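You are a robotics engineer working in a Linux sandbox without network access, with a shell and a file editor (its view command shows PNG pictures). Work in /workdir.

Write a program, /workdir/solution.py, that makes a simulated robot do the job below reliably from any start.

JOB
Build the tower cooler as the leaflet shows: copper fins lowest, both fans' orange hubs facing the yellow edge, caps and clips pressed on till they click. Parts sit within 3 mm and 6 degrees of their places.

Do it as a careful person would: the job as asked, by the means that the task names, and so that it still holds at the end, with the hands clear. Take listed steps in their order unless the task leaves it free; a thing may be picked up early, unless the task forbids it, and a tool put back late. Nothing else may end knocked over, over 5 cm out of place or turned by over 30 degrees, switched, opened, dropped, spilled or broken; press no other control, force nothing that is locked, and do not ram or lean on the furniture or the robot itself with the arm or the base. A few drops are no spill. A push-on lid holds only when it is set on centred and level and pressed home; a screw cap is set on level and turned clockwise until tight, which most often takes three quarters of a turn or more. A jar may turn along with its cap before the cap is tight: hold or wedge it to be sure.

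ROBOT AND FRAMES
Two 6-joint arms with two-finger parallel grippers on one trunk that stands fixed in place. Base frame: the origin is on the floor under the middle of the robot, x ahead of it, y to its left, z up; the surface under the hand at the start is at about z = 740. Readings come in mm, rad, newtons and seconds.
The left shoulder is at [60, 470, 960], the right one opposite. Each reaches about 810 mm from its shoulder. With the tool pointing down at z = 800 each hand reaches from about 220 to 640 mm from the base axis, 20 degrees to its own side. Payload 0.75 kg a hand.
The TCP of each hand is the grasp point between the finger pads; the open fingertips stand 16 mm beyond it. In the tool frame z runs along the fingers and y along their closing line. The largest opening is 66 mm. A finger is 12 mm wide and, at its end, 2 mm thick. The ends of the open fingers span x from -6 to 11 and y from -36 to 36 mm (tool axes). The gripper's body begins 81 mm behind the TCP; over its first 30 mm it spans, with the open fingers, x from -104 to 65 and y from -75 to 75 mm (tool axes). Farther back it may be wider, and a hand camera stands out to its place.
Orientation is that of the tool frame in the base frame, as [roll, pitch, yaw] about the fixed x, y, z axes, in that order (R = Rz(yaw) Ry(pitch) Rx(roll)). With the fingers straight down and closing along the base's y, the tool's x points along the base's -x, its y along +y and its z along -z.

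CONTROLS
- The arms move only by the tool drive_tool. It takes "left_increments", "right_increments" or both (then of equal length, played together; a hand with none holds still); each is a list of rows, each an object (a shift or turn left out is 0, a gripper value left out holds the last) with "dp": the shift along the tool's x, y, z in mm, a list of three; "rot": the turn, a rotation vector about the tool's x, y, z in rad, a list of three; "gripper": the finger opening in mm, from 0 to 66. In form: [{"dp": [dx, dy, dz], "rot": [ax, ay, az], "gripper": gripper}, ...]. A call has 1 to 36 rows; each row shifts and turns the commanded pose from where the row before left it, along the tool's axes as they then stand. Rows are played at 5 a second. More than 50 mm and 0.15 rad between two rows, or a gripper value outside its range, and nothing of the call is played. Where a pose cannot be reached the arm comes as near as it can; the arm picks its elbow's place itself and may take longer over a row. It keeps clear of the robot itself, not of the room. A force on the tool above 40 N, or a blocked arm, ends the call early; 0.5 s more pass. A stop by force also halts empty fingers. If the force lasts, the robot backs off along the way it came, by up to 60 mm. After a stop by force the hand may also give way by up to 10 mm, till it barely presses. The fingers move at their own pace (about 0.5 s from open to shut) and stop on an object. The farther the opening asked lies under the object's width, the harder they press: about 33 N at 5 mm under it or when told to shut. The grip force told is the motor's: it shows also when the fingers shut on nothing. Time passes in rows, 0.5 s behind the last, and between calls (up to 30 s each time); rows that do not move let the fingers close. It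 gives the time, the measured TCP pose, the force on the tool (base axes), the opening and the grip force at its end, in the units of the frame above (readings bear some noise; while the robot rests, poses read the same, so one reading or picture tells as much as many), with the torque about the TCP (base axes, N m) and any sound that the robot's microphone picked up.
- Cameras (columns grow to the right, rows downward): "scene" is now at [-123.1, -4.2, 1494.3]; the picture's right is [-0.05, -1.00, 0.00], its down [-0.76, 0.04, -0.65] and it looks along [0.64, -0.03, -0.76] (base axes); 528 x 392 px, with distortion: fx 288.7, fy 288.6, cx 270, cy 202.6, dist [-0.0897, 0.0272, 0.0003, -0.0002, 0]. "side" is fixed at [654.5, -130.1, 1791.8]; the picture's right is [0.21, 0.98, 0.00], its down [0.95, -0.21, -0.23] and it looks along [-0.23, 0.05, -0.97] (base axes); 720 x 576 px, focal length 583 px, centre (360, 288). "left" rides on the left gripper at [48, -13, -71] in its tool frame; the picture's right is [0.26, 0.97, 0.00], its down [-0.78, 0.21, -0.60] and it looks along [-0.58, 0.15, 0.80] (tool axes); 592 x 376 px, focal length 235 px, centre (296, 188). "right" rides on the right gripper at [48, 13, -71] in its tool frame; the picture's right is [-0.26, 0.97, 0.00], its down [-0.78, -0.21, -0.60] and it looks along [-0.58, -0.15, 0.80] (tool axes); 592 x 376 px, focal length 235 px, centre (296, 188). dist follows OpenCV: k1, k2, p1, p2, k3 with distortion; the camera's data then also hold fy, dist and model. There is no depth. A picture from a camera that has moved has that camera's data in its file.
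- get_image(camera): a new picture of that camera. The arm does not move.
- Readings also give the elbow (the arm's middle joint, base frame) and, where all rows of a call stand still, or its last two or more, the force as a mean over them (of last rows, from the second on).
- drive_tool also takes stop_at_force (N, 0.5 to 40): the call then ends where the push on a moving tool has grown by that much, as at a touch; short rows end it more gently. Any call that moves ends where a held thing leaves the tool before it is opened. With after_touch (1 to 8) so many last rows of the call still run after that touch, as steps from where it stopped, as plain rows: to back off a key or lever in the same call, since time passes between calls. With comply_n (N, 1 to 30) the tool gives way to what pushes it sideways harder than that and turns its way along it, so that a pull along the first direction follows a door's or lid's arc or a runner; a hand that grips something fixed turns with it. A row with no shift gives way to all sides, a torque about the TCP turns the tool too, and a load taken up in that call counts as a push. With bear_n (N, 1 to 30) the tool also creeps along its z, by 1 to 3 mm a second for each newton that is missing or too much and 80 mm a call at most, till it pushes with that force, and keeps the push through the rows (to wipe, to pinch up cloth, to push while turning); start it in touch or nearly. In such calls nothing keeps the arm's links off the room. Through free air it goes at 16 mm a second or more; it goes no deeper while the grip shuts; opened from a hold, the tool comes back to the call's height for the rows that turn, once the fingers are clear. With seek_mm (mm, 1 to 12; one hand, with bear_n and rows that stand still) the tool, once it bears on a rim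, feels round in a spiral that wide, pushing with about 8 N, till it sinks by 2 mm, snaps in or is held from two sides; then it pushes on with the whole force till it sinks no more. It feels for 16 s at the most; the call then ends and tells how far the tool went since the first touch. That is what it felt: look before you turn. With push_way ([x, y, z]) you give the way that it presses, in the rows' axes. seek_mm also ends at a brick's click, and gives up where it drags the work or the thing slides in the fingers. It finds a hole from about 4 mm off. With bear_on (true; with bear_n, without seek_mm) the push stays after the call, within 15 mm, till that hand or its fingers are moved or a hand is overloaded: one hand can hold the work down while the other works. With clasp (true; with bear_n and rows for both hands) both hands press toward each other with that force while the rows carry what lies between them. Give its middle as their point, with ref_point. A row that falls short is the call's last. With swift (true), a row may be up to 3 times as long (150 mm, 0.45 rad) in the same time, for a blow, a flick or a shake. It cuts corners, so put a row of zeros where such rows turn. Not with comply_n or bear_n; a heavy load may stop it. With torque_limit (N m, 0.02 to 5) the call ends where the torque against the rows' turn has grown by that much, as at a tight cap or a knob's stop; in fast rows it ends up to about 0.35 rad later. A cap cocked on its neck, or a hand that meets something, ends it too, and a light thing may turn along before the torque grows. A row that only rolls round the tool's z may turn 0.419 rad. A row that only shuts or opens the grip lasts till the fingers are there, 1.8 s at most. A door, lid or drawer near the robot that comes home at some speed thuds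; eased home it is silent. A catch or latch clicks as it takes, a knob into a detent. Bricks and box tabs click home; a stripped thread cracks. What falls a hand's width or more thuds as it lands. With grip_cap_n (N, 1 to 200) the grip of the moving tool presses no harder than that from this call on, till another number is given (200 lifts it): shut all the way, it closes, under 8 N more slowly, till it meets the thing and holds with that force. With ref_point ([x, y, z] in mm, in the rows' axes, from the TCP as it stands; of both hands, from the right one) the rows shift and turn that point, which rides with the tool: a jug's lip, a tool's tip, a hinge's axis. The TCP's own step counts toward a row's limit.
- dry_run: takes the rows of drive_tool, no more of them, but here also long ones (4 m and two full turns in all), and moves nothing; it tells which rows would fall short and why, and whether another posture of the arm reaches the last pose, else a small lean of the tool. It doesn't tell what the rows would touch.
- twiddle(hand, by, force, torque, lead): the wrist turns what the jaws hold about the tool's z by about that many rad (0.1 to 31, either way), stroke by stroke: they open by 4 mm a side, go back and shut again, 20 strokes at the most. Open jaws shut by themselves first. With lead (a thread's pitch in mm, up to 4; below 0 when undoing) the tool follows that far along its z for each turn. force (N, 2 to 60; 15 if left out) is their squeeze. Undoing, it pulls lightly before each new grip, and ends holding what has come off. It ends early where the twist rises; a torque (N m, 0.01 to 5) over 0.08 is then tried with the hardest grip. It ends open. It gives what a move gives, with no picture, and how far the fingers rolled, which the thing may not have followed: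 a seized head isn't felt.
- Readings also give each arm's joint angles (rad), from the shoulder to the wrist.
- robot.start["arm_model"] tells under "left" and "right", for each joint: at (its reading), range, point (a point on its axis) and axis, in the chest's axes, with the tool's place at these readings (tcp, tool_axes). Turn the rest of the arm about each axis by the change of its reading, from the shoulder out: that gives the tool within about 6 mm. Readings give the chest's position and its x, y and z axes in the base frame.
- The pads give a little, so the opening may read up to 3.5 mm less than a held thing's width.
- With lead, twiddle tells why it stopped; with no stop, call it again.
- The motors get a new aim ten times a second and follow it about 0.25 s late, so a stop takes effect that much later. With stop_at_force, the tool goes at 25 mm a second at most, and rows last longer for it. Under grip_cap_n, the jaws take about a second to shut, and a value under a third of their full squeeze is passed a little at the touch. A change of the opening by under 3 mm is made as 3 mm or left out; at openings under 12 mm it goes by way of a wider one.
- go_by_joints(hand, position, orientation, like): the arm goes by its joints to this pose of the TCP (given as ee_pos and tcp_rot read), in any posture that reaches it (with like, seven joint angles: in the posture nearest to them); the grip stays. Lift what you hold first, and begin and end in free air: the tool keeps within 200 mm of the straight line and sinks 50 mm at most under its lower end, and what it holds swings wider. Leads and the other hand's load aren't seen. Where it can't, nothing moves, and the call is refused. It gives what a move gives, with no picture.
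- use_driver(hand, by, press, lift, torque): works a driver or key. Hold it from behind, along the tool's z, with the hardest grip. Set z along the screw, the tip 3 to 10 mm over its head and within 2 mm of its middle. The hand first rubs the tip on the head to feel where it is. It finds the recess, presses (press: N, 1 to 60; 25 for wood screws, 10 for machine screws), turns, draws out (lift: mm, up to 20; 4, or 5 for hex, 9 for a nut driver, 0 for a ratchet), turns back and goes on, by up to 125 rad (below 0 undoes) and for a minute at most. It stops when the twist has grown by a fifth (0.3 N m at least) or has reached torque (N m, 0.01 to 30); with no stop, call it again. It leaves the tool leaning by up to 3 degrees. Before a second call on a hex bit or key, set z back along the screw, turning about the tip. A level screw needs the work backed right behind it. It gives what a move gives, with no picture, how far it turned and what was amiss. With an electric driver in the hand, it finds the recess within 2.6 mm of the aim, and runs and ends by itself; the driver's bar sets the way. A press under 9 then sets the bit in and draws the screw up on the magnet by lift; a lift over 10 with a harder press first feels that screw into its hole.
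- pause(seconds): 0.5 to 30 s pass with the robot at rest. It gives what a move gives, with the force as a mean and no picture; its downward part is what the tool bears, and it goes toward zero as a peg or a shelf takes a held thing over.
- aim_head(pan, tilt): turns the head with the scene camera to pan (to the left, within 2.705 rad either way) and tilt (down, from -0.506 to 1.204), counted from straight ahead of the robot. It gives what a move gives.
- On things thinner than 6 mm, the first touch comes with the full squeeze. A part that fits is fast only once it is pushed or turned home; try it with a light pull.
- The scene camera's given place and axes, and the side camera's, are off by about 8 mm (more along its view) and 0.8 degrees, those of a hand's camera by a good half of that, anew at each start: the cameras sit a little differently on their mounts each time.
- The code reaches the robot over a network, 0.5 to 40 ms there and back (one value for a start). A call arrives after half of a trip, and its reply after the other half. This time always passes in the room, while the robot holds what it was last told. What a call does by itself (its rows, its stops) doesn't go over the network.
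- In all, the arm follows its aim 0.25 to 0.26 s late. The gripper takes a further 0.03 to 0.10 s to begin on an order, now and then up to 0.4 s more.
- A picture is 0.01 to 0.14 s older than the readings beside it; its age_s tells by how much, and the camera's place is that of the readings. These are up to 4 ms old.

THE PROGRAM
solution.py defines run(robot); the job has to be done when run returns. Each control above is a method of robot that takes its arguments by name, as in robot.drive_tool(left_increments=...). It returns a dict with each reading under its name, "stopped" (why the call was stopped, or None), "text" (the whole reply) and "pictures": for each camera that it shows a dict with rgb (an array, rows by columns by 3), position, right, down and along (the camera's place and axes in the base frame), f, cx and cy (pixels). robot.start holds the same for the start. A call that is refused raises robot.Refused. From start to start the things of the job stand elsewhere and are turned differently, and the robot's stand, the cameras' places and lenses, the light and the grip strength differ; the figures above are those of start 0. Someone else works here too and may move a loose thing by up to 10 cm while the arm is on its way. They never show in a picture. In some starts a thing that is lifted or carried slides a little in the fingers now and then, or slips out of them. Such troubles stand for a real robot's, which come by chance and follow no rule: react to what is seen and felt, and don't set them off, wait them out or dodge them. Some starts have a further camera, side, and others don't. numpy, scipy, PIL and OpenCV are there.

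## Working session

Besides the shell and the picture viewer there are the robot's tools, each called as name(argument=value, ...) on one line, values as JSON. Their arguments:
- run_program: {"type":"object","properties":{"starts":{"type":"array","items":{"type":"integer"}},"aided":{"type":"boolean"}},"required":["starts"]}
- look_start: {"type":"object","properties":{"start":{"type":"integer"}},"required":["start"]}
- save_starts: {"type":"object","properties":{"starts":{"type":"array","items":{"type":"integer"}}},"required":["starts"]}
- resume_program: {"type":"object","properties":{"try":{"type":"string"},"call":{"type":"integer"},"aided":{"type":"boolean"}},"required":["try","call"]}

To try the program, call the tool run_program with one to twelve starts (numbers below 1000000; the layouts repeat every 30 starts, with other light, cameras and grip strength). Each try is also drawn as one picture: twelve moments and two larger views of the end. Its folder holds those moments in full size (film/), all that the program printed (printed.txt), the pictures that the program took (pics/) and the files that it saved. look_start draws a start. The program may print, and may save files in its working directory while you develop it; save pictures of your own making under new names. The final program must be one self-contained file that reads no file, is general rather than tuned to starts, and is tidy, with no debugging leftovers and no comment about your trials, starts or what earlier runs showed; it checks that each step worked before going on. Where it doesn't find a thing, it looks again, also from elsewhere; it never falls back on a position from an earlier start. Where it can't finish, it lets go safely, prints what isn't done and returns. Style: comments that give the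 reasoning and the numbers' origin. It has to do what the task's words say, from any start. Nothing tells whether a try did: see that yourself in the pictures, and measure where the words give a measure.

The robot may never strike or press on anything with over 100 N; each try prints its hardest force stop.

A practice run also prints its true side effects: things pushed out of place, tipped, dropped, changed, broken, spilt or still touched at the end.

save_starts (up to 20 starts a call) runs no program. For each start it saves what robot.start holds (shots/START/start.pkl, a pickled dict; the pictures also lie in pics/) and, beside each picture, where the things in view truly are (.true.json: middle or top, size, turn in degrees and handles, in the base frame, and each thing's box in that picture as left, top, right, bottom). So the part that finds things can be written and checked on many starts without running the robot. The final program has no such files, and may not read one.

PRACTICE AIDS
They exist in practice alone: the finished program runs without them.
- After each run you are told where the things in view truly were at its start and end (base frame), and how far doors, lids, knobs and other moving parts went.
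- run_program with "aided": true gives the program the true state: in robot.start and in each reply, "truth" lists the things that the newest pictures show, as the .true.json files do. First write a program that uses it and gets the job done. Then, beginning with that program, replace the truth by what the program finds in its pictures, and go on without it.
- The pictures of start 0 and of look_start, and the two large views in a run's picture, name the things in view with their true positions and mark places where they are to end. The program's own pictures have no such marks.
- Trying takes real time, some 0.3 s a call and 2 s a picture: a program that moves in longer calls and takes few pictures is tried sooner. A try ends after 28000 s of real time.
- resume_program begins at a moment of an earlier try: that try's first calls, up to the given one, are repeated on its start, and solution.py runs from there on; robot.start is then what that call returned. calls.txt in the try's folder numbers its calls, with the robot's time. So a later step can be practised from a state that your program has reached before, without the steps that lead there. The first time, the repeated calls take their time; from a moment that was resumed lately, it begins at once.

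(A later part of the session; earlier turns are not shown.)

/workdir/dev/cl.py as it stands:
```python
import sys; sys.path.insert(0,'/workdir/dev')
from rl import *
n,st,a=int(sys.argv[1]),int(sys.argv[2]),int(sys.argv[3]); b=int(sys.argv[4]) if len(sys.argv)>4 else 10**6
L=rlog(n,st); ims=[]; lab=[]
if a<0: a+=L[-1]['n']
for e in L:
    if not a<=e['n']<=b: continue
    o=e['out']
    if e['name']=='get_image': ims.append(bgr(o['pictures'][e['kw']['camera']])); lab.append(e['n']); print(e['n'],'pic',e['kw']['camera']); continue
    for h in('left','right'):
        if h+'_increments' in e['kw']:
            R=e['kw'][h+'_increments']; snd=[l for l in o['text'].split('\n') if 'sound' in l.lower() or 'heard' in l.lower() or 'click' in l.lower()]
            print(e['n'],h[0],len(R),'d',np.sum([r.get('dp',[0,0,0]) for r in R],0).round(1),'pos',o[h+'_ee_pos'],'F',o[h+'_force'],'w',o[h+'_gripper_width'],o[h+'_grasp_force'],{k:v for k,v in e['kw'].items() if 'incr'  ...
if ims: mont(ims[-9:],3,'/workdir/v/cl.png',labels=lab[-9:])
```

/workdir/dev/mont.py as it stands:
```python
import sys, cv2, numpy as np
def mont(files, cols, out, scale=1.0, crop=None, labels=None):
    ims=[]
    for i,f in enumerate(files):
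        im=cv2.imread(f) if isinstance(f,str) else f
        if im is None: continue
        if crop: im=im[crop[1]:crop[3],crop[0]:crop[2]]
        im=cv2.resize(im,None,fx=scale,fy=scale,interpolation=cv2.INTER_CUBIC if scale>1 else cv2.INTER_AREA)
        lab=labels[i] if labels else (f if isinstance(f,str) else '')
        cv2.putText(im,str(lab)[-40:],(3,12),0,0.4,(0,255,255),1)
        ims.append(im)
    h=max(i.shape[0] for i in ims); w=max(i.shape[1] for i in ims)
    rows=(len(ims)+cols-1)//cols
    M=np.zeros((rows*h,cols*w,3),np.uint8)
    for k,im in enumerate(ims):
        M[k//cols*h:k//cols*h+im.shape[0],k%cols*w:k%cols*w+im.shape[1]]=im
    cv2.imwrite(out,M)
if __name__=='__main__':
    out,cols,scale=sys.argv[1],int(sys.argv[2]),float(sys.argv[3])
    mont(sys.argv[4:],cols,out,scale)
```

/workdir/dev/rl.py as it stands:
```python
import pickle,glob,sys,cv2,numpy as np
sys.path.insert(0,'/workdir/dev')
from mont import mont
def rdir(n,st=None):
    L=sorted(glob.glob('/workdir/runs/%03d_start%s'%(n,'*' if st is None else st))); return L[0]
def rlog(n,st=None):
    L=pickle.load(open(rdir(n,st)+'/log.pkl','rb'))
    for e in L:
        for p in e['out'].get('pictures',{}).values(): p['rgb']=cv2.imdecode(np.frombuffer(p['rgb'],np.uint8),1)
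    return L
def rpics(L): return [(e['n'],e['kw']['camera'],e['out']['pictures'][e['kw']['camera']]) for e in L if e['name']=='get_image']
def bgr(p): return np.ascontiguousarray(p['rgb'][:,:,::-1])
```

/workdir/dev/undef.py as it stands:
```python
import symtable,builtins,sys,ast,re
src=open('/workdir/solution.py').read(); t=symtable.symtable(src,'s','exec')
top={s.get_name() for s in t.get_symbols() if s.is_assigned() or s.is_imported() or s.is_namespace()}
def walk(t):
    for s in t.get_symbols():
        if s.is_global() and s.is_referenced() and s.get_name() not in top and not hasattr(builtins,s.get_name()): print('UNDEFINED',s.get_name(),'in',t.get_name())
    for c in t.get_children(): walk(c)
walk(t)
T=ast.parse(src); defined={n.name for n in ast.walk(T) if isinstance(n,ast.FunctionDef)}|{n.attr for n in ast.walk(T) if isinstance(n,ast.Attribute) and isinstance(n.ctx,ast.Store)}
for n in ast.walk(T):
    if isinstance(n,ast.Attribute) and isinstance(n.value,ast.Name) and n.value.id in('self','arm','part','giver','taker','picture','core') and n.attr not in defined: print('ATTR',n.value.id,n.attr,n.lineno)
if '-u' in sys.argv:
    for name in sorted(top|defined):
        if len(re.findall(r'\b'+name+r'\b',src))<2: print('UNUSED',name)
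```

```bash
cd /workdir; python dev/cl.py 23 16 -12 >/dev/null; python - <<'E'
import sys; sys.path.insert(0,'/workdir/dev')
from rl import *
ims=[]
for st in (16,18,29,5):
    L=[e for e in rlog(23,st) if e['name']=='get_image' and e['kw']['camera']!='scene'][-2:]
    for e in L: ims.append(bgr(e['out']['pictures'][e['kw']['camera']])[0:200,180:420])
mont(ims,4,'/workdir/v/a.png',1.6)
E
sed -n '/STEP 0/,/STEP 1 /p' runs/023_start29/debug.txt | cut -c1-150 | head -90
```

```text
  63   STEP 0 cradle
  63 route 461 -> 46 [('l', array([390.,   8.])), ('r', array([361., -33.])), ('l', array([341.,   1.]))]
  66    measure core 0.89 696 [-0.57 -0.42 -0.16  0.07  0.2  -0.15] [1.   0.93 0.92]
  68    measure core 0.89 606 [-0.07  0.24  0.12 -0.02  0.06  0.02] [0.92 0.79 0.75]
  72 Once more, as the fingers met something beside the core.
  73 route 461 -> 46 [('l', array([390.,   9.])), ('r', array([361., -32.])), ('l', array([341.,   2.]))]
  75    measure core 0.89 746 [ 0.09  0.09  0.36  0.02 -0.   -0.  ] [1.   0.93 0.83]
  77    measure core 0.87 677 [ 0.29  0.06 -0.41 -0.05 -0.04  0.05] [1.   0.86 0.83]
  81 Once more, as the fingers met something beside the core.
  82 route 461 -> 46 [('l', array([390.,   9.])), ('r', array([361., -33.])), ('l', array([341.,   2.]))]
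  83 Once more, as left arm stopped: stopped in row 9 (left hand): the arm was blocked; the commanded pose is now the measured one.
  84 route 461 -> 46 [('l', array([390.,   9.])), ('r', array([361., -33.])), ('l', array([341.,   2.]))]
  85 Once more, as left arm stopped: stopped in row 5 (left hand): the arm was blocked; the commanded pose is now the measured one.
  86 route 461 -> 46 [('l', array([390.,   9.])), ('r', array([361., -33.])), ('l', array([341.,   2.]))]
  87 Once more, as left arm stopped: stopped in row 5 (left hand): the arm was blocked; the commanded pose is now the measured one.
  88 route 461 -> 46 [('l', array([390.,   9.])), ('r', array([361., -33.])), ('l', array([341.,   2.]))]
  89 Once more, as left arm stopped: stopped in row 5 (left hand): the arm was blocked; the commanded pose is now the measured one.
  90 route 461 -> 46 [('l', array([390.,   9.])), ('r', array([361., -33.])), ('l', array([341.,   2.]))]
  91 Once more, as left arm stopped: stopped in row 1 (left hand): the held thing left the tool; the commanded pose is now the measured one.
  92 route 461 -> 46 [('l', array([390.,   9.])), ('r', array([361., -33.])), ('l', array([341.,   2.]))]
  94    measure core 0.16 715 [-12.22  -0.51   2.46   0.32  -0.1    1.17] [0.   0.   0.17]
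  94 Once more, as the core is not where it was.
 108    examine core [387.87  67.79 749.09] 12 3 0.71
 108 route 171 -> 20 [('r', array([341.,  -9.]))]
 111    measure core 0.77 731 [ 0.65  0.54  3.44 -0.18 -0.15 -0.06] [1.   0.86 0.92]
 113    measure core 0.74 625 [ 0.23 -0.08 -0.07 -0.03 -0.04 -0.  ] [1.   0.79 0.58]
 118    pick core right pitch 0 skew 0 miss [-1.65 -0.52 -2.11] width 39.9 39 28.0
 122    hauled -88 [-48. -76.  -0.] lift 13 width 39.9
 125    measure core 0.41 683 [-16.16   1.15  -8.15   0.49  -1.25  -0.03] [0.83 0.79 0.58]
 125    measure core 0.41 681 [30.53  2.99  2.5   0.83 -2.09  0.03] [0.83 0.86 0.58]
 125 Once more, as the core is not where it was.
 133    examine core [339.48  -9.55 738.5 ] 0 3 0.7
 133 route 4 -> -6 []
 135    measure cradle 0.82 294 [ 0.1  -0.72 -0.04  0.05  0.01  0.07] [0.69 0.86]
 137    measure cradle 0.87 229 [-0.09 -0.01  0.23  0.12  0.14 -0.02] [0.62 0.64]
 141    pick cradle right pitch 0 skew 0 miss [-1.05 -0.58  0.15] width 42.9 44.1 29.0
 143    load cradle 0.82 197 [-0.35 -0.06  0.2  -0.02  0.45  0.38]
 143    vantage 1.30 [  0. -75.   0.]
 145    load cradle 0.81 197 [-0.   -0.03 -0.01  0.09 -0.   -0.01]
 145    measure core 0.89 105 [ 0.12 -0.46  1.44 -0.32  0.09  0.  ] [0.17 0.79 0.33]
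 152    hover h 2 miss [-0.44 -1.03  0.83]
 153    sinks to 75.0: 78.5 [-1.43 -0.59  0.23 -0.18 -0.05] False
 154    sinks to -3.0: 0.7 [-0.27 -0.45 -0.08  0.22 -0.13] False
 157    measure core 0.77 410 [ 0.29  0.96 -0.14  0.44 -0.16  0.07] [0.33 0.21 0.33]
 157    over_seat cradle 0.81 149 0 [ 0.76  0.57  0.22 -0.14 -0.96  0.05]
 157   STEP 1 copper
```

View /workdir/v/a.png

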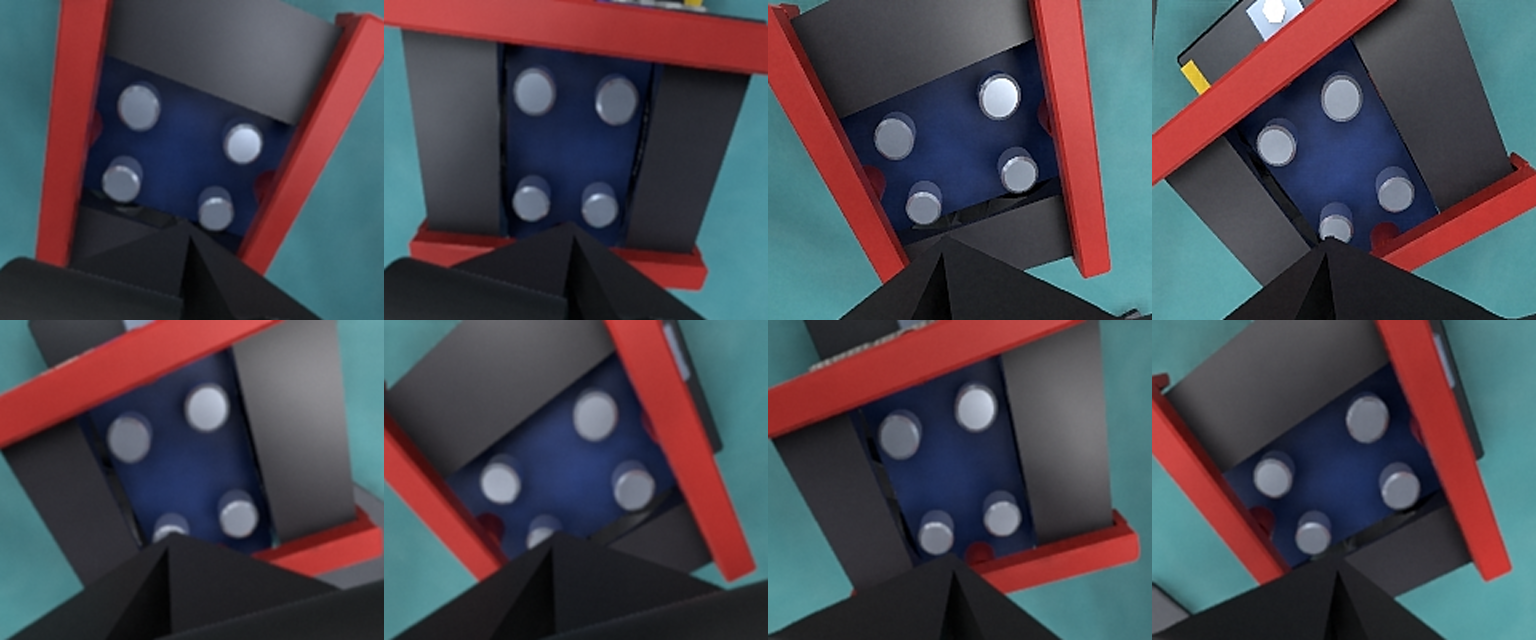

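```bash
cd /workdir && wc -l src/*.py exp/*.py && cat mk.sh
```

```text
    70 src/a_geom.py
    93 src/b_shape.py
   127 src/c_parts.py
   193 src/d_picture.py
   242 src/e_arm.py
   198 src/f_sight.py
   141 src/g_world.py
   223 src/h_bench.py
   215 src/i_plan.py
   231 src/j_skills.py
   146 src/k_site.py
   146 src/l_fitting.py
   110 src/m_job.py
    11 src/z_run.py
    67 exp/base.py
    19 exp/e10.py
    18 exp/e11.py
    11 exp/e12.py
    12 exp/e13.py
    15 exp/e2.py
    28 exp/e3.py
    42 exp/e4.py
    24 exp/e5.py
    21 exp/e6.py
    19 exp/e7.py
    24 exp/e8.py
    10 exp/e9.py
     2 exp/full.py
    56 exp/logger.py
  2514 total
#!/bin/bash
# mk.sh exp/eN.py  -> experiment build ; no arg -> production build
cd /workdir; if [ -n "$1" ]; then cat src/[a-z]_*.py exp/logger.py $1 > solution.py; else cat src/[a-z]_*.py > solution.py; fi; python -m py_compile solution.py
python dev/undef.py
```

```bash
cd /workdir && cat src/a_geom.py src/b_shape.py src/c_parts.py
```

```text
import collections
import copy
import functools
import re

import cv2
import numpy as np
from scipy.spatial import cKDTree
from scipy.spatial.transform import Rotation

# ======================================================================================
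# Geometry.  Lengths are in mm, angles in rad, and a pose is a 4 x 4 matrix.
# ======================================================================================
DEG = np.pi / 180
UP = np.array([0.0, 0.0, 1.0])
norm = np.linalg.norm
inv = np.linalg.inv


def unit(v):
    v = np.asarray(v, float)
    return v / np.maximum(norm(v, axis=-1, keepdims=True), 1e-12)


def wrap(a, period=2 * np.pi):
    return (a + period / 2) % period - period / 2


def shift(x=0.0, y=0.0, z=0.0):
    T = np.eye(4)
    T[:3, 3] = x, y, z
    return T


def turn(x=0.0, y=0.0, z=0.0):
    """The pose turned by this rotation vector."""
    T = np.eye(4)
    T[:3, :3] = cv2.Rodrigues(np.array([x, y, z], float))[0]
    return T


def step(v):
    """The pose for a six-vector: a shift, then a rotation vector."""
    return shift(*v[:3]) @ turn(*v[3:])


def offset(A, B):
    """The six-vector that leads from pose A to pose B, in A's axes."""
    D = inv(A) @ B
    return np.r_[D[:3, 3], Rotation.from_matrix(D[:3, :3]).as_rotvec()]


def carry(T, points):
    return np.asarray(points, float) @ T[:3, :3].T + T[:3, 3]


def heading(T, axis=0):
    return np.arctan2(T[1, axis], T[0, axis])


def lean(T):
    """The angle between a pose's z axis and the vertical."""
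    return np.arccos(np.clip(T[2, 2], -1, 1))


def level(T, z=None):
    """The same place and heading, standing upright (and at height z, if given)."""
    return shift(T[0, 3], T[1, 3], T[2, 3] if z is None else z) @ turn(z=heading(T))


# ======================================================================================
# Shapes: convex solids, and points on their edges to look for in pictures.
# ======================================================================================
def rectangle(x0, x1, y0, y1, radius=0.0):
    if not radius:
        return np.array([[x1, y0], [x1, y1], [x0, y1], [x0, y0]], float)
    a = np.linspace(-90, 0, 4) * DEG
    corners = rectangle(x0 + radius, x1 - radius, y0 + radius, y1 - radius)
    return np.vstack([c + radius * np.c_[np.cos(a + k * np.pi / 2), np.sin(a + k * np.pi / 2)]
                      for k, c in enumerate(corners)])


def circle(x, y, radius, sides=20):
    a = np.arange(sides) * 2 * np.pi / sides
    return np.c_[x + radius * np.cos(a), y + radius * np.sin(a)]


class Shape:
    """A union of convex solids.  Each edge point has a place, a tangent, the normals of its
    two faces, a flag for a crease (else it shows only as an outline) and a weight."""

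    def __init__(self, spacing=2.5):
        self.spacing = spacing
        self.solids = []
        self.edges = np.zeros((0, 14))

    def line(self, a, b, n1, n2, crease=True, weight=1.0):
        length = norm(b - a)
        n = int(length / self.spacing + 0.77) or 1
        at = a + np.outer((np.arange(n) + 0.5) / n, b - a)
        rest = np.r_[unit(b - a), n1, n2, crease, weight * min(1.0, 2 * length / n / self.spacing)]
        if weight:
            self.edges = np.vstack([self.edges, np.c_[at, np.tile(rest, (n, 1))]])

    def prism(self, outline, z0, z1, top=None, frame=np.eye(4), weights=(1.0, 1.0, 1.0)):
        """A solid between two anticlockwise outlines; weights: lower rim, sides, upper rim."""
        n = len(outline)
        low = carry(frame, np.c_[outline, np.full(n, z0)])
        high = carry(frame, np.c_[outline if top is None else top, np.full(n, z1)])
        up = frame[:3, 2]
        sides = unit(np.cross(np.roll(low, -1, 0) - low, high - low))
        for i in range(n):
            j = (i + 1) % n
            self.line(low[i], low[j], sides[i], -up, weight=weights[0])
            self.line(low[i], high[i], sides[i - 1], sides[i], sides[i - 1] @ sides[i] < 0.8, weights[1])
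            self.line(high[i], high[j], sides[i], up, weight=weights[2])
        normals = np.vstack([sides, up, -up])
        self.solids.append((normals, (normals * np.vstack([low, high[0], low[0]])).sum(1), np.vstack([low, high])))
        return self

    def mark(self, outline, z, frame=np.eye(4), weight=1.0):
        """The rim of a hole or of a painted patch on a flat face."""
        at = carry(frame, np.c_[outline, np.full(len(outline), z)])
        for a, b in zip(at, np.roll(at, -1, 0)):
            self.line(a, b, frame[:3, 2], frame[:3, 2], weight=weight)
        return self

    def add(self, other, T=np.eye(4), weight=1.0):
        R = T[:3, :3]
        if weight:
            e = other.edges.copy()
            e[:, :12] = (e[:, :12].reshape(-1, 4, 3) @ R.T).reshape(-1, 12)
            e[:, :3] += T[:3, 3]
            e[:, 13] *= weight
            self.edges = np.vstack([self.edges, e])
        for normals, levels, corners in other.solids:
            self.solids.append((normals @ R.T, levels + normals @ R.T @ T[:3, 3], carry(T, corners)))
        return self

    def hides(self, eye, points, margin=-0.15):
        """Which points have a solid between them and the eye (solids grown by margin)."""
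        hidden = np.zeros(len(points), bool)
        rays = points - eye
        for normals, levels, _ in self.solids:
            rate = rays @ normals.T
            t = (levels + margin - normals @ eye) / np.where(np.abs(rate) < 1e-9, 1e-9, rate)
            enter = np.where(rate < 0, t, 0).max(1)
            leave = np.where(rate >= 0, t, 1).min(1)
            hidden |= enter < leave
        return hidden

    def depth(self, points):
        """About how far each point lies inside the shape; negative outside."""
        return np.max([(levels - points @ normals.T).min(1) for normals, levels, _ in self.solids], axis=0)

    def seen_from(self, eye):
        e = self.edges
        front1 = ((eye - e[:, :3]) * e[:, 6:9]).sum(1) > 0
        front2 = ((eye - e[:, :3]) * e[:, 9:12]).sum(1) > 0
        e = e[(front1 != front2) | (front1 & (e[:, 12] > 0))]
        return e[~self.hides(eye, e[:, :3])]


# ======================================================================================
# The parts.  Sizes were measured with the hand cameras.  Each origin is the middle of the
# underside; x is the plates' long way, and the yellow edge and the hubs face -y.
# ======================================================================================
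PIPES = [(-17.0, -12.0), (17.0, -12.0), (-17.0, 12.0), (17.0, 12.0)]   # these take the caps
POSTS = [(-34.0, 0.0), (34.0, 0.0)]                                    # these take the clips
ROD_TOP = 112.0
BLOCK_TOP = 28.0        # the cradle sits on the core's copper block
CRADLE_DECK = 16.0      # the fin packs sit on the cradle's deck
POCKET_FLOOR = 9.0
POCKET_DEPTH = 13.0
POCKET_Y = 35.0
PLATE = 8.0             # thickness of a fin pack and of the cover
LAYER = 8.45            # and their distance in the stack
STACK_TOP = BLOCK_TOP + CRADLE_DECK + 6 * LAYER + PLATE
SOCKET_SEAT = ROD_TOP - 8       # a rod goes 8 mm deep into a cap or a clip
FAN_FACE = shift(z=40) @ turn(x=90 * DEG)


def drilled(shape, z):
    for x, y in PIPES + POSTS:
        shape.mark(circle(x, y, 3.25, 12), z, weight=1.3)
    return shape


def core_shape():
    s = Shape(3.0).prism(rectangle(-64.8, 64.8, -55.1, 55.1), 0, 15.6, weights=(0.4, 0.4, 1))
    s.mark(rectangle(-60.4, 60.4, -55.3, -47.7), 16.1)
    s.prism(rectangle(-39.6, 39.6, -19.3, 19.3), 15.6, 28.3, weights=(0.3, 0.3, 1))
    for x0, x1 in ((-59.8, -41), (41, 59.8)):
        s.prism(rectangle(x0, x1, -11.8, 11.8), 15.6, 23.3, weights=(0, 0, 0.6))
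    for x, y in PIPES + POSTS:
        s.prism(circle(x, y, 2.95, 12), 28.3, ROD_TOP - 2.2, weights=(0.5, 1, 0))
        s.prism(circle(x, y, 2.95, 12), ROD_TOP - 2.2, ROD_TOP, circle(x, y, 1.7, 12))
    return s


def cradle_shape():
    s = Shape(3.0).prism(rectangle(-44.1, 44.1, -51, 51), 0, POCKET_FLOOR, weights=(0.6, 0.6, 0))
    s.prism(rectangle(-44.1, 44.1, -22.1, 22.1, 2.2), POCKET_FLOOR, CRADLE_DECK, weights=(0.3, 0, 1))
    for flip in (np.eye(4), turn(z=np.pi)):
        for wall, rim in (((-44.1, 44.1, 48.1, 51), (-44.1, 44.1, 49.6, 51)),
                          ((40.5, 44.1, 24.8, 48.1), (42.5, 44.1, 24.8, 48.1)),
                          ((-44.1, -40.5, 24.8, 48.1), (-44.1, -42.5, 24.8, 48.1))):
            s.prism(rectangle(*wall), POCKET_FLOOR, 17.5, frame=flip, weights=(0, 0, 0))
            s.prism(rectangle(*wall), 17.5, 22, rectangle(*rim), flip, weights=(0.3, 0, 0.3))
    return drilled(s, CRADLE_DECK)


def plate_shape(corner):
    return drilled(Shape().prism(rectangle(-40.05, 40.05, -22.05, 22.05, corner), 0, PLATE, weights=(0.5, 0.3, 1)), PLATE)


def fan_shape():
    s = Shape().prism(rectangle(-40, 40, -40, 40, 4), -12.5, 12.5, frame=FAN_FACE)
    for face in (FAN_FACE, FAN_FACE @ turn(y=np.pi)):
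        s.mark(circle(0, 0, 38, 40), 12.5, face, 0.5)
    return s.mark(circle(0, 0, 13, 24), 12.5, FAN_FACE)


def clip_shape():
    s = Shape(2.0).prism(rectangle(-5, 5, -51.5, 51.5), 14.7, 24)
    s.prism(circle(0, 0, 5.9), 0, 14.7, weights=(1, 1, 0))
    for flip in (np.eye(4), turn(z=np.pi)):
        s.prism(rectangle(-5, 5, 48.2, 51.5), 5.2, 14.7, frame=flip, weights=(0, 1, 0))
        s.prism(rectangle(-5, 5, 50.8, 51.5), 1.4, 5.2, rectangle(-5, 5, 48.2, 51.5), flip, (0.6, 0.6, 0))
    return s


def cap_shape():
    """The sides mirror whatever is around, so the flat top counts most."""
    s = Shape(1.2).prism(circle(0, 0, 6, 24), 0, 11, weights=(0.6, 0.6, 0))
    s.mark(circle(0, 0, 3.2, 12), 0, turn(x=np.pi))
    return s.prism(circle(0, 0, 6, 24), 11, 12.3, circle(0, 0, 5.05, 24), weights=(0.6, 0, 1))


SHAPES = {"core": core_shape(), "cradle": cradle_shape(), "copper": plate_shape(2.3), "aluminium": plate_shape(2.3),
          "cover": plate_shape(4.0), "fan": fan_shape(), "clip": clip_shape(), "cap": cap_shape()}

# The fingers are wedges that toe in by 6 degrees, so they hold with their tips.  The middle
# of the tips' edge lies beside the TCP.
TIP = np.array([3.6, 0.0, 15.4])


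def finger_shape(opening):
    return fingers_at(round(2 * opening) / 2)


@functools.lru_cache(None)
def fingers_at(opening):
    s = Shape(3.0)
    for side in (-1, 1):
        def section(x0, x1, y0, y1):
            return rectangle(x0, x1, *sorted([side * (opening / 2 + y0), side * (opening / 2 + y1)]))
        s.prism(section(-28.4, 12.9, 5.7, 25.8), -55, 0, section(-4.95, 4.95, -0.07, 1.8),
                shift(*TIP) @ turn(y=-0.057), (0, 1, 1))
        s.prism(section(-16, 29.2, 5.7, 36), -48.6, -37.6, section(-14, 21.2, 5.7, 25), weights=(0, 0, 0))
        s.prism(section(-18, 29.2, 5.7, 36), -64.6, -48.6, weights=(0, 0, 0))
    return s


def box_points(x0, x1, y0, y1, z0, z1):
    """Points about 10 mm apart on a box's faces."""
    ticks = [np.linspace(a, b, int((b - a) / 10) + 2) for a, b in ((x0, x1), (y0, y1), (z0, z1))]
    grid = np.stack(np.meshgrid(*ticks), -1).reshape(-1, 3)
    return grid[((grid == (x0, y0, z0)) | (grid == (x1, y1, z1))).any(1)]


# Behind the fingers: the rail, a pad on one side, the camera on the other, and the wrist.
HAND_BODY = np.vstack([box_points(-30, 28, -75, 75, -102, -78), box_points(-104, -40, -26, 26, -130, -86),
                       box_points(30, 68, -26, 26, -92, -64), box_points(-32, 32, -32, 32, -230, -110)])


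def finger_points(opening):
    """Points on the fingers, closest together near the tips."""
    up = np.array([0, 2, 4, 7, 10, 14, 19, 25, 33, 44, 55, 66, 80, 93])[:, None, None]
    x = np.interp(up, (0, 55, 64, 80, 93), (-1.4, -22, -22, -22, -22)), np.interp(up, (0, 50, 64, 80), (8.6, 19, 29, 29))
    y = np.interp(up, (0, 55), (0, 5.7)), np.interp(up, (0, 55, 64), (1.9, 25.8, 30))
    grid = np.broadcast_arrays(x[0] + (x[1] - x[0]) * np.linspace(0, 1, 4)[:, None],
                               opening / 2 + y[0] + (y[1] - y[0]) * np.array([0, 1]), TIP[2] - up)
    points = np.stack(grid, -1).reshape(-1, 3)
    return np.vstack([points, points * (1, -1, 1)])


def hand_points(opening):
    return np.vstack([finger_points(opening), HAND_BODY])
```

```bash
cd /workdir && cat src/e_arm.py
```

```text
# ======================================================================================
# The arms.  Link sizes and joint ranges are those of robot.start["arm_model"].
# ======================================================================================
TABLE = 740.0
CRUISE = TABLE + 140    # hands and loads travel above this: the finished tower is 126 high
UPPER_ARM, FOREARM, HAND, ELBOW_BEND = 305.85, 300.0, 199.75, 0.19596
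REACH = 598.0           # of the wrist's centre, a little short of the stretched arm
JOINT_AXES = (2, 1, 1, 2, 1, 2)
JOINT_RANGES = np.array([[-2.9, -1.7, 0.1, -2.9, 0.15, -2.9], [2.9, 1.15, 3.0, 2.9, 2.1, 2.9]])
# A joint stands still until its aim is this far ahead of it (measured by coming to the same
# pose from both sides).
PLAY = np.array([3.5, 11.5, 6.0, 2.5, 1.0, 4.5]) * 1e-3

STIFFNESS = np.array([87, 290, 190, 77, 200, 40]) * 1e3     # N mm per rad, from the joints' lag under a known pull


class Trouble(Exception):
    """Something did not go as planned; the step is begun again from what can be seen."""


class Failure(Exception):
    """The job cannot be finished."""


def pose_from(position, axes):
    T = shift(*position)
    T[:3, :3] = Rotation.from_matrix(axes).as_matrix()
    return T


def camera_pose(data):
    return pose_from(data["position"], np.c_[data["right"], data["down"], data["along"]])


def pointing_down(yaw, pitch=0.0):
    """The tool's axes when its camera looks toward `yaw` and its tips swing that way by `pitch`."""
    return turn(z=yaw) @ turn(y=np.pi - pitch)


def sag(q):
    """How far the joints hang from their aims under the arm's own weight (measured)."""
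    return np.array([0, 6 + 15 * np.sin(q[1] + ELBOW_BEND) + 6 * np.sin(q[1] + q[2]), 8.5, 0, -2, 0]) * 1e-3


class Arm:
    """Poses are true ones: `errors` (six joint zeros, a shift of the shoulder and a misfit of the
    hand, all learnt from pictures) stand between them and the joint readings q."""

    def __init__(self, robot, side):
        self.robot, self.side = robot, side
        self.shoulder = np.array([60.0, 470.0 if side == "left" else -470.0, 960.0])
        self.errors = np.zeros(15)
        self.load = None        # the part in the fingers
        self.grasp = None       # that part's pose in the tool frame
        self.hold = None        # how it is held
        self.picture = None     # the first picture with it
        self.clicked = False    # whether a click was heard since this was last cleared
        self.read(robot.pause(seconds=0.5))
        self.aim, self.grip = self.q - sag(self.q), self.opening     # what the motors were last told
        data = robot.get_image(camera=side)["pictures"][side]
        self.told_mount = inv(self.chain(self.q)[-1]) @ camera_pose(data)
        self.mount, self.mount_share = camera_mount(data, self.opening, self.told_mount)

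    def read(self, reply):
        self.reply = reply
        self.clicked |= bool(re.search("heard:.*(snap|click)", reply["text"]))
        axes = Rotation.from_euler("xyz", reply[self.side + "_tcp_rot"]).as_matrix()
        self.q = self.inverse(pose_from(reply[self.side + "_ee_pos"], axes))
        self.opening = reply[self.side + "_gripper_width"]

    # ---- kinematics
    def chain(self, q):
        """The frames of the six joints and of the tool."""
        waist = shift(*self.shoulder) @ turn(z=q[0])
        shoulder = waist @ turn(y=q[1] + ELBOW_BEND)
        elbow = shoulder @ shift(z=UPPER_ARM) @ turn(y=q[2] - ELBOW_BEND)
        forearm = elbow @ turn(z=q[3])
        wrist = forearm @ shift(z=FOREARM) @ turn(y=q[4])
        hand = wrist @ turn(z=q[5])
        return waist, shoulder, elbow, forearm, wrist, hand, hand @ shift(z=HAND)

    def inverse(self, T):
        w = T[:3, 3] - HAND * T[:3, 2] - self.shoulder
        d, waist, rise = norm(w), np.arctan2(w[1], w[0]), np.arctan2(np.hypot(w[0], w[1]), w[2])
        upper = rise - np.arccos(np.clip((UPPER_ARM ** 2 + d * d - FOREARM ** 2) / (2 * UPPER_ARM * d), -1, 1))
        fore = rise + np.arccos(np.clip((FOREARM ** 2 + d * d - UPPER_ARM ** 2) / (2 * FOREARM * d), -1, 1))
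        M = (turn(z=waist) @ turn(y=fore))[:3, :3].T @ T[:3, :3]
        return np.array([waist, upper - ELBOW_BEND, fore - upper + ELBOW_BEND, np.arctan2(M[1, 2], M[0, 2]),
                         np.arccos(np.clip(M[2, 2], -1, 1)), np.arctan2(M[2, 1], -M[2, 0])])

    def pose_at(self, q):
        return shift(*self.errors[6:9]) @ self.chain(q + self.errors[:6])[-1] @ step(self.errors[9:])

    @property
    def pose(self):
        return self.pose_at(self.q)

    def joints_for(self, T):
        return self.inverse(shift(*-self.errors[6:9]) @ T @ inv(step(self.errors[9:]))) - self.errors[:6]

    def stretch(self, T):
        """How far the wrist's centre is from the shoulder at this pose."""
        return norm(T[:3, 3] - HAND * T[:3, 2] - self.shoulder - self.errors[6:9])

    def reaches(self, T, spare=0.0):
        """`spare` is kept in hand for corrections: mm of reach, and a hundredth as many rad."""
        if self.stretch(T) > REACH - spare:
            return False
        q = self.joints_for(T)
        return bool((q > JOINT_RANGES[0] + spare / 100).all() and (q < JOINT_RANGES[1] - spare / 100).all())

    def drawn_in(self, T):
        """The pose moved level toward the shoulder as far as is needed to reach it."""
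        w = T[:3, 3] - HAND * T[:3, 2] - self.shoulder - self.errors[6:9]
        excess = norm(w[:2]) - np.sqrt(max((REACH - 3) ** 2 - w[2] ** 2, 1.0))
        return shift(*-unit(w[:2]) * max(excess, 0.0)) @ T

    def strain(self, q, force):
        """How far the joints' aims must lead for the fingertips to exert this force."""
        frames = self.chain(q)
        tips = carry(frames[-1], TIP)
        return np.array([np.cross(tips - T[:3, 3], force) @ T[:3, k] for T, k in zip(frames, JOINT_AXES)]) / STIFFNESS

    # ---- motion
    def drive(self, aims, grip=None):
        """Send joint aims as rows.  A call that ends early leaves the aim unknown."""
        T, rows = self.chain(self.aim)[-1], []
        for q in aims:
            goal, excess = self.chain(q)[-1], np.inf
            while excess > 1:
                d = offset(T, goal)
                excess = max(norm(d[:3]) / 48, norm(d[3:]) / 0.145, 1)
                d = np.r_[(d[:3] / excess).round(1), (d[3:] / excess).round(3)]     # so that rounding cannot add up
                rows.append({"dp": d[:3].tolist(), "rot": d[3:].tolist()})
                T = T @ step(d)
        if grip is not None:
            rows[0]["gripper"] = self.grip = float(grip)
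        self.aim = self.inverse(T)
        for i in range(0, len(rows), 36):
            self.read(self.robot.drive_tool(**{self.side + "_increments": rows[i:i + 36]}))
            if self.reply["stopped"]:
                self.aim = self.q - sag(self.q)
                raise Trouble("%s arm stopped: %s" % (self.side, self.reply["stopped"][:110]))
        if self.load is not None and not self.holds_on():
            raise Trouble("the %s has left the fingers" % self.load.kind)

    def holds_on(self):
        return self.opening > 0.6 * self.hold.width - 1

    def follow(self, path, grip=None, free=True):
        """Go through these joint readings.  A joint that has to move is aimed ahead by its play;
        one that hasn't is aimed at the middle of its play, where friction holds it still."""
        lead, aims = np.zeros(6), []
        for before, q in zip([self.q] + path, path):
            lead = np.clip(lead + (q - before) / 1e-3, -1, 1)
            aims.append(q - sag(q) + np.rint(lead * 0.7) * PLAY)
        self.drive(aims + [aims[-1]] * (len(aims) > 2), grip)
        if free:
            # What is left over in free air shows that the robot's aim isn't quite where we take it to be.
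            self.aim = self.aim + 0.7 * np.clip(self.q - path[-1], -0.03, 0.03) * (np.abs(lead) > 0.7)

    def paced(self, corners, pace):
        """Rows along a chain of joint readings, at most `pace` mm and pace / 320 rad each."""
        corners = np.array(corners)
        poses = [self.chain(q)[-1] for q in corners]
        steps = [max(norm(d[:3]), 320 * norm(d[3:]), 1e-6) for d in map(offset, poses, poses[1:])]
        way = np.r_[0, np.cumsum(steps)]
        n = int(np.ceil(way[-1] / pace))
        speed = np.minimum(1, np.minimum(np.arange(n + 2) + 1, n + 2 - np.arange(n + 2)) / 3) if n > 1 else np.ones(1)
        speed = np.insert(speed, len(speed) // 2, np.ones(max(0, int(np.ceil(way[-1] / pace - speed.sum())))))
        marks = np.cumsum(speed) / speed.sum() * way[-1]
        return list(np.array([np.interp(marks, way, column) for column in corners.T]).T)

    def straight(self, A, B):
        """Joint readings along the straight way from A to B."""
        d = offset(A, B)
        n = int(max(norm(d[:3]) / 8, norm(d[3:]) / 0.05)) + 1
        return [self.joints_for(self.drawn_in(A @ step(d * k / n))) if k < n else self.joints_for(B) for k in range(1, n + 1)]

    def move(self, *poses, pace=25.0, grip=None, free=True):
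        """Go in straight lines through these poses."""
        if not self.reaches(poses[-1], -5):
            raise Trouble("the %s arm cannot reach a pose" % self.side)
        corners = [self.q]
        for A, B in zip((self.pose,) + poses, poses):
            corners += self.straight(A, B)
        if np.abs(np.diff(corners, axis=0)).max() > 0.5:
            raise Trouble("the %s wrist would have to flip" % self.side)
        self.follow(self.paced(corners, pace), grip, free)

    def set_grip(self, opening):
        self.drive([self.aim] * 4, opening)

    def lowest(self, T):
        """The height of the lowest point of the hand or its load."""
        points = hand_points(self.opening)
        if self.load is not None:
            points = np.vstack([points] + [carry(self.grasp, corners) for _, _, corners in SHAPES[self.load.kind].solids])
        return carry(T, points)[:, 2].min()

    def raised(self, T, floor=CRUISE):
        return self.drawn_in(shift(z=max(0.0, floor - self.lowest(T))) @ T)

    def travel(self, T, grip=None, floor=CRUISE):
        """Rise, swing over by the joints (which keeps the wrist inside its range), and come down."""
        if not self.reaches(T, -5):
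            raise Trouble("the %s arm cannot reach a pose" % self.side)
        here = self.pose
        start, end = self.raised(here, floor), self.raised(T, floor)
        q0, q1 = self.joints_for(start), self.joints_for(end)
        over = [self.joints_for(self.raised(self.pose_at(q0 + (q1 - q0) * t), floor)) for t in np.linspace(0, 1, 13)[1:]]
        corners = [self.q] + self.straight(here, start) + over + self.straight(end, T)
        self.follow(self.paced(corners, 40.0 if self.load is None else 30.0), grip)

    def park(self):
        """Fold up beside the work, where the other arm never comes."""
        rest = shift(270, self.shoulder[1] * 1.1, 960) @ pointing_down(0.0)
        if norm(self.pose[:3, 3] - rest[:3, 3]) > 60:
            self.travel(rest)

    # ---- looking
    def look(self):
        data = self.robot.get_image(camera=self.side)["pictures"][self.side]
        self.q = self.inverse(camera_pose(data) @ inv(self.told_mount))
        picture = Picture(data, self.pose @ self.mount)
        picture.blind = picture.outline(finger_shape(self.opening), self.pose, 3)
        picture.arm, picture.q = self, self.q
        return picture

    def viewpoint(self, target, distance, yaw=None, pitch=0.0, floor=CRUISE):
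        """A pose that shows `target` in the clear band above the fingers, as nearly as wished."""
        outward = np.arctan2(*(np.asarray(target[:2]) - self.shoulder[:2])[::-1])
        ray = self.mount[:3, :3] @ unit([0.0, -0.46, 1.0])
        for more in np.arange(0, 60, 5) * DEG:
            for share in (1.0, 0.6, 0.3, 0.0):
                T = pointing_down(outward + share * wrap((outward if yaw is None else yaw) - outward), pitch + more)
                sight = T[:3, :3] @ ray
                T[:3, 3] = target - distance * sight - T[:3, :3] @ self.mount[:3, 3]
                T[:3, 3] += sight * max(0.0, floor - self.lowest(T)) / sight[2]
                if self.reaches(T, 3):
                    return T
        return None
```

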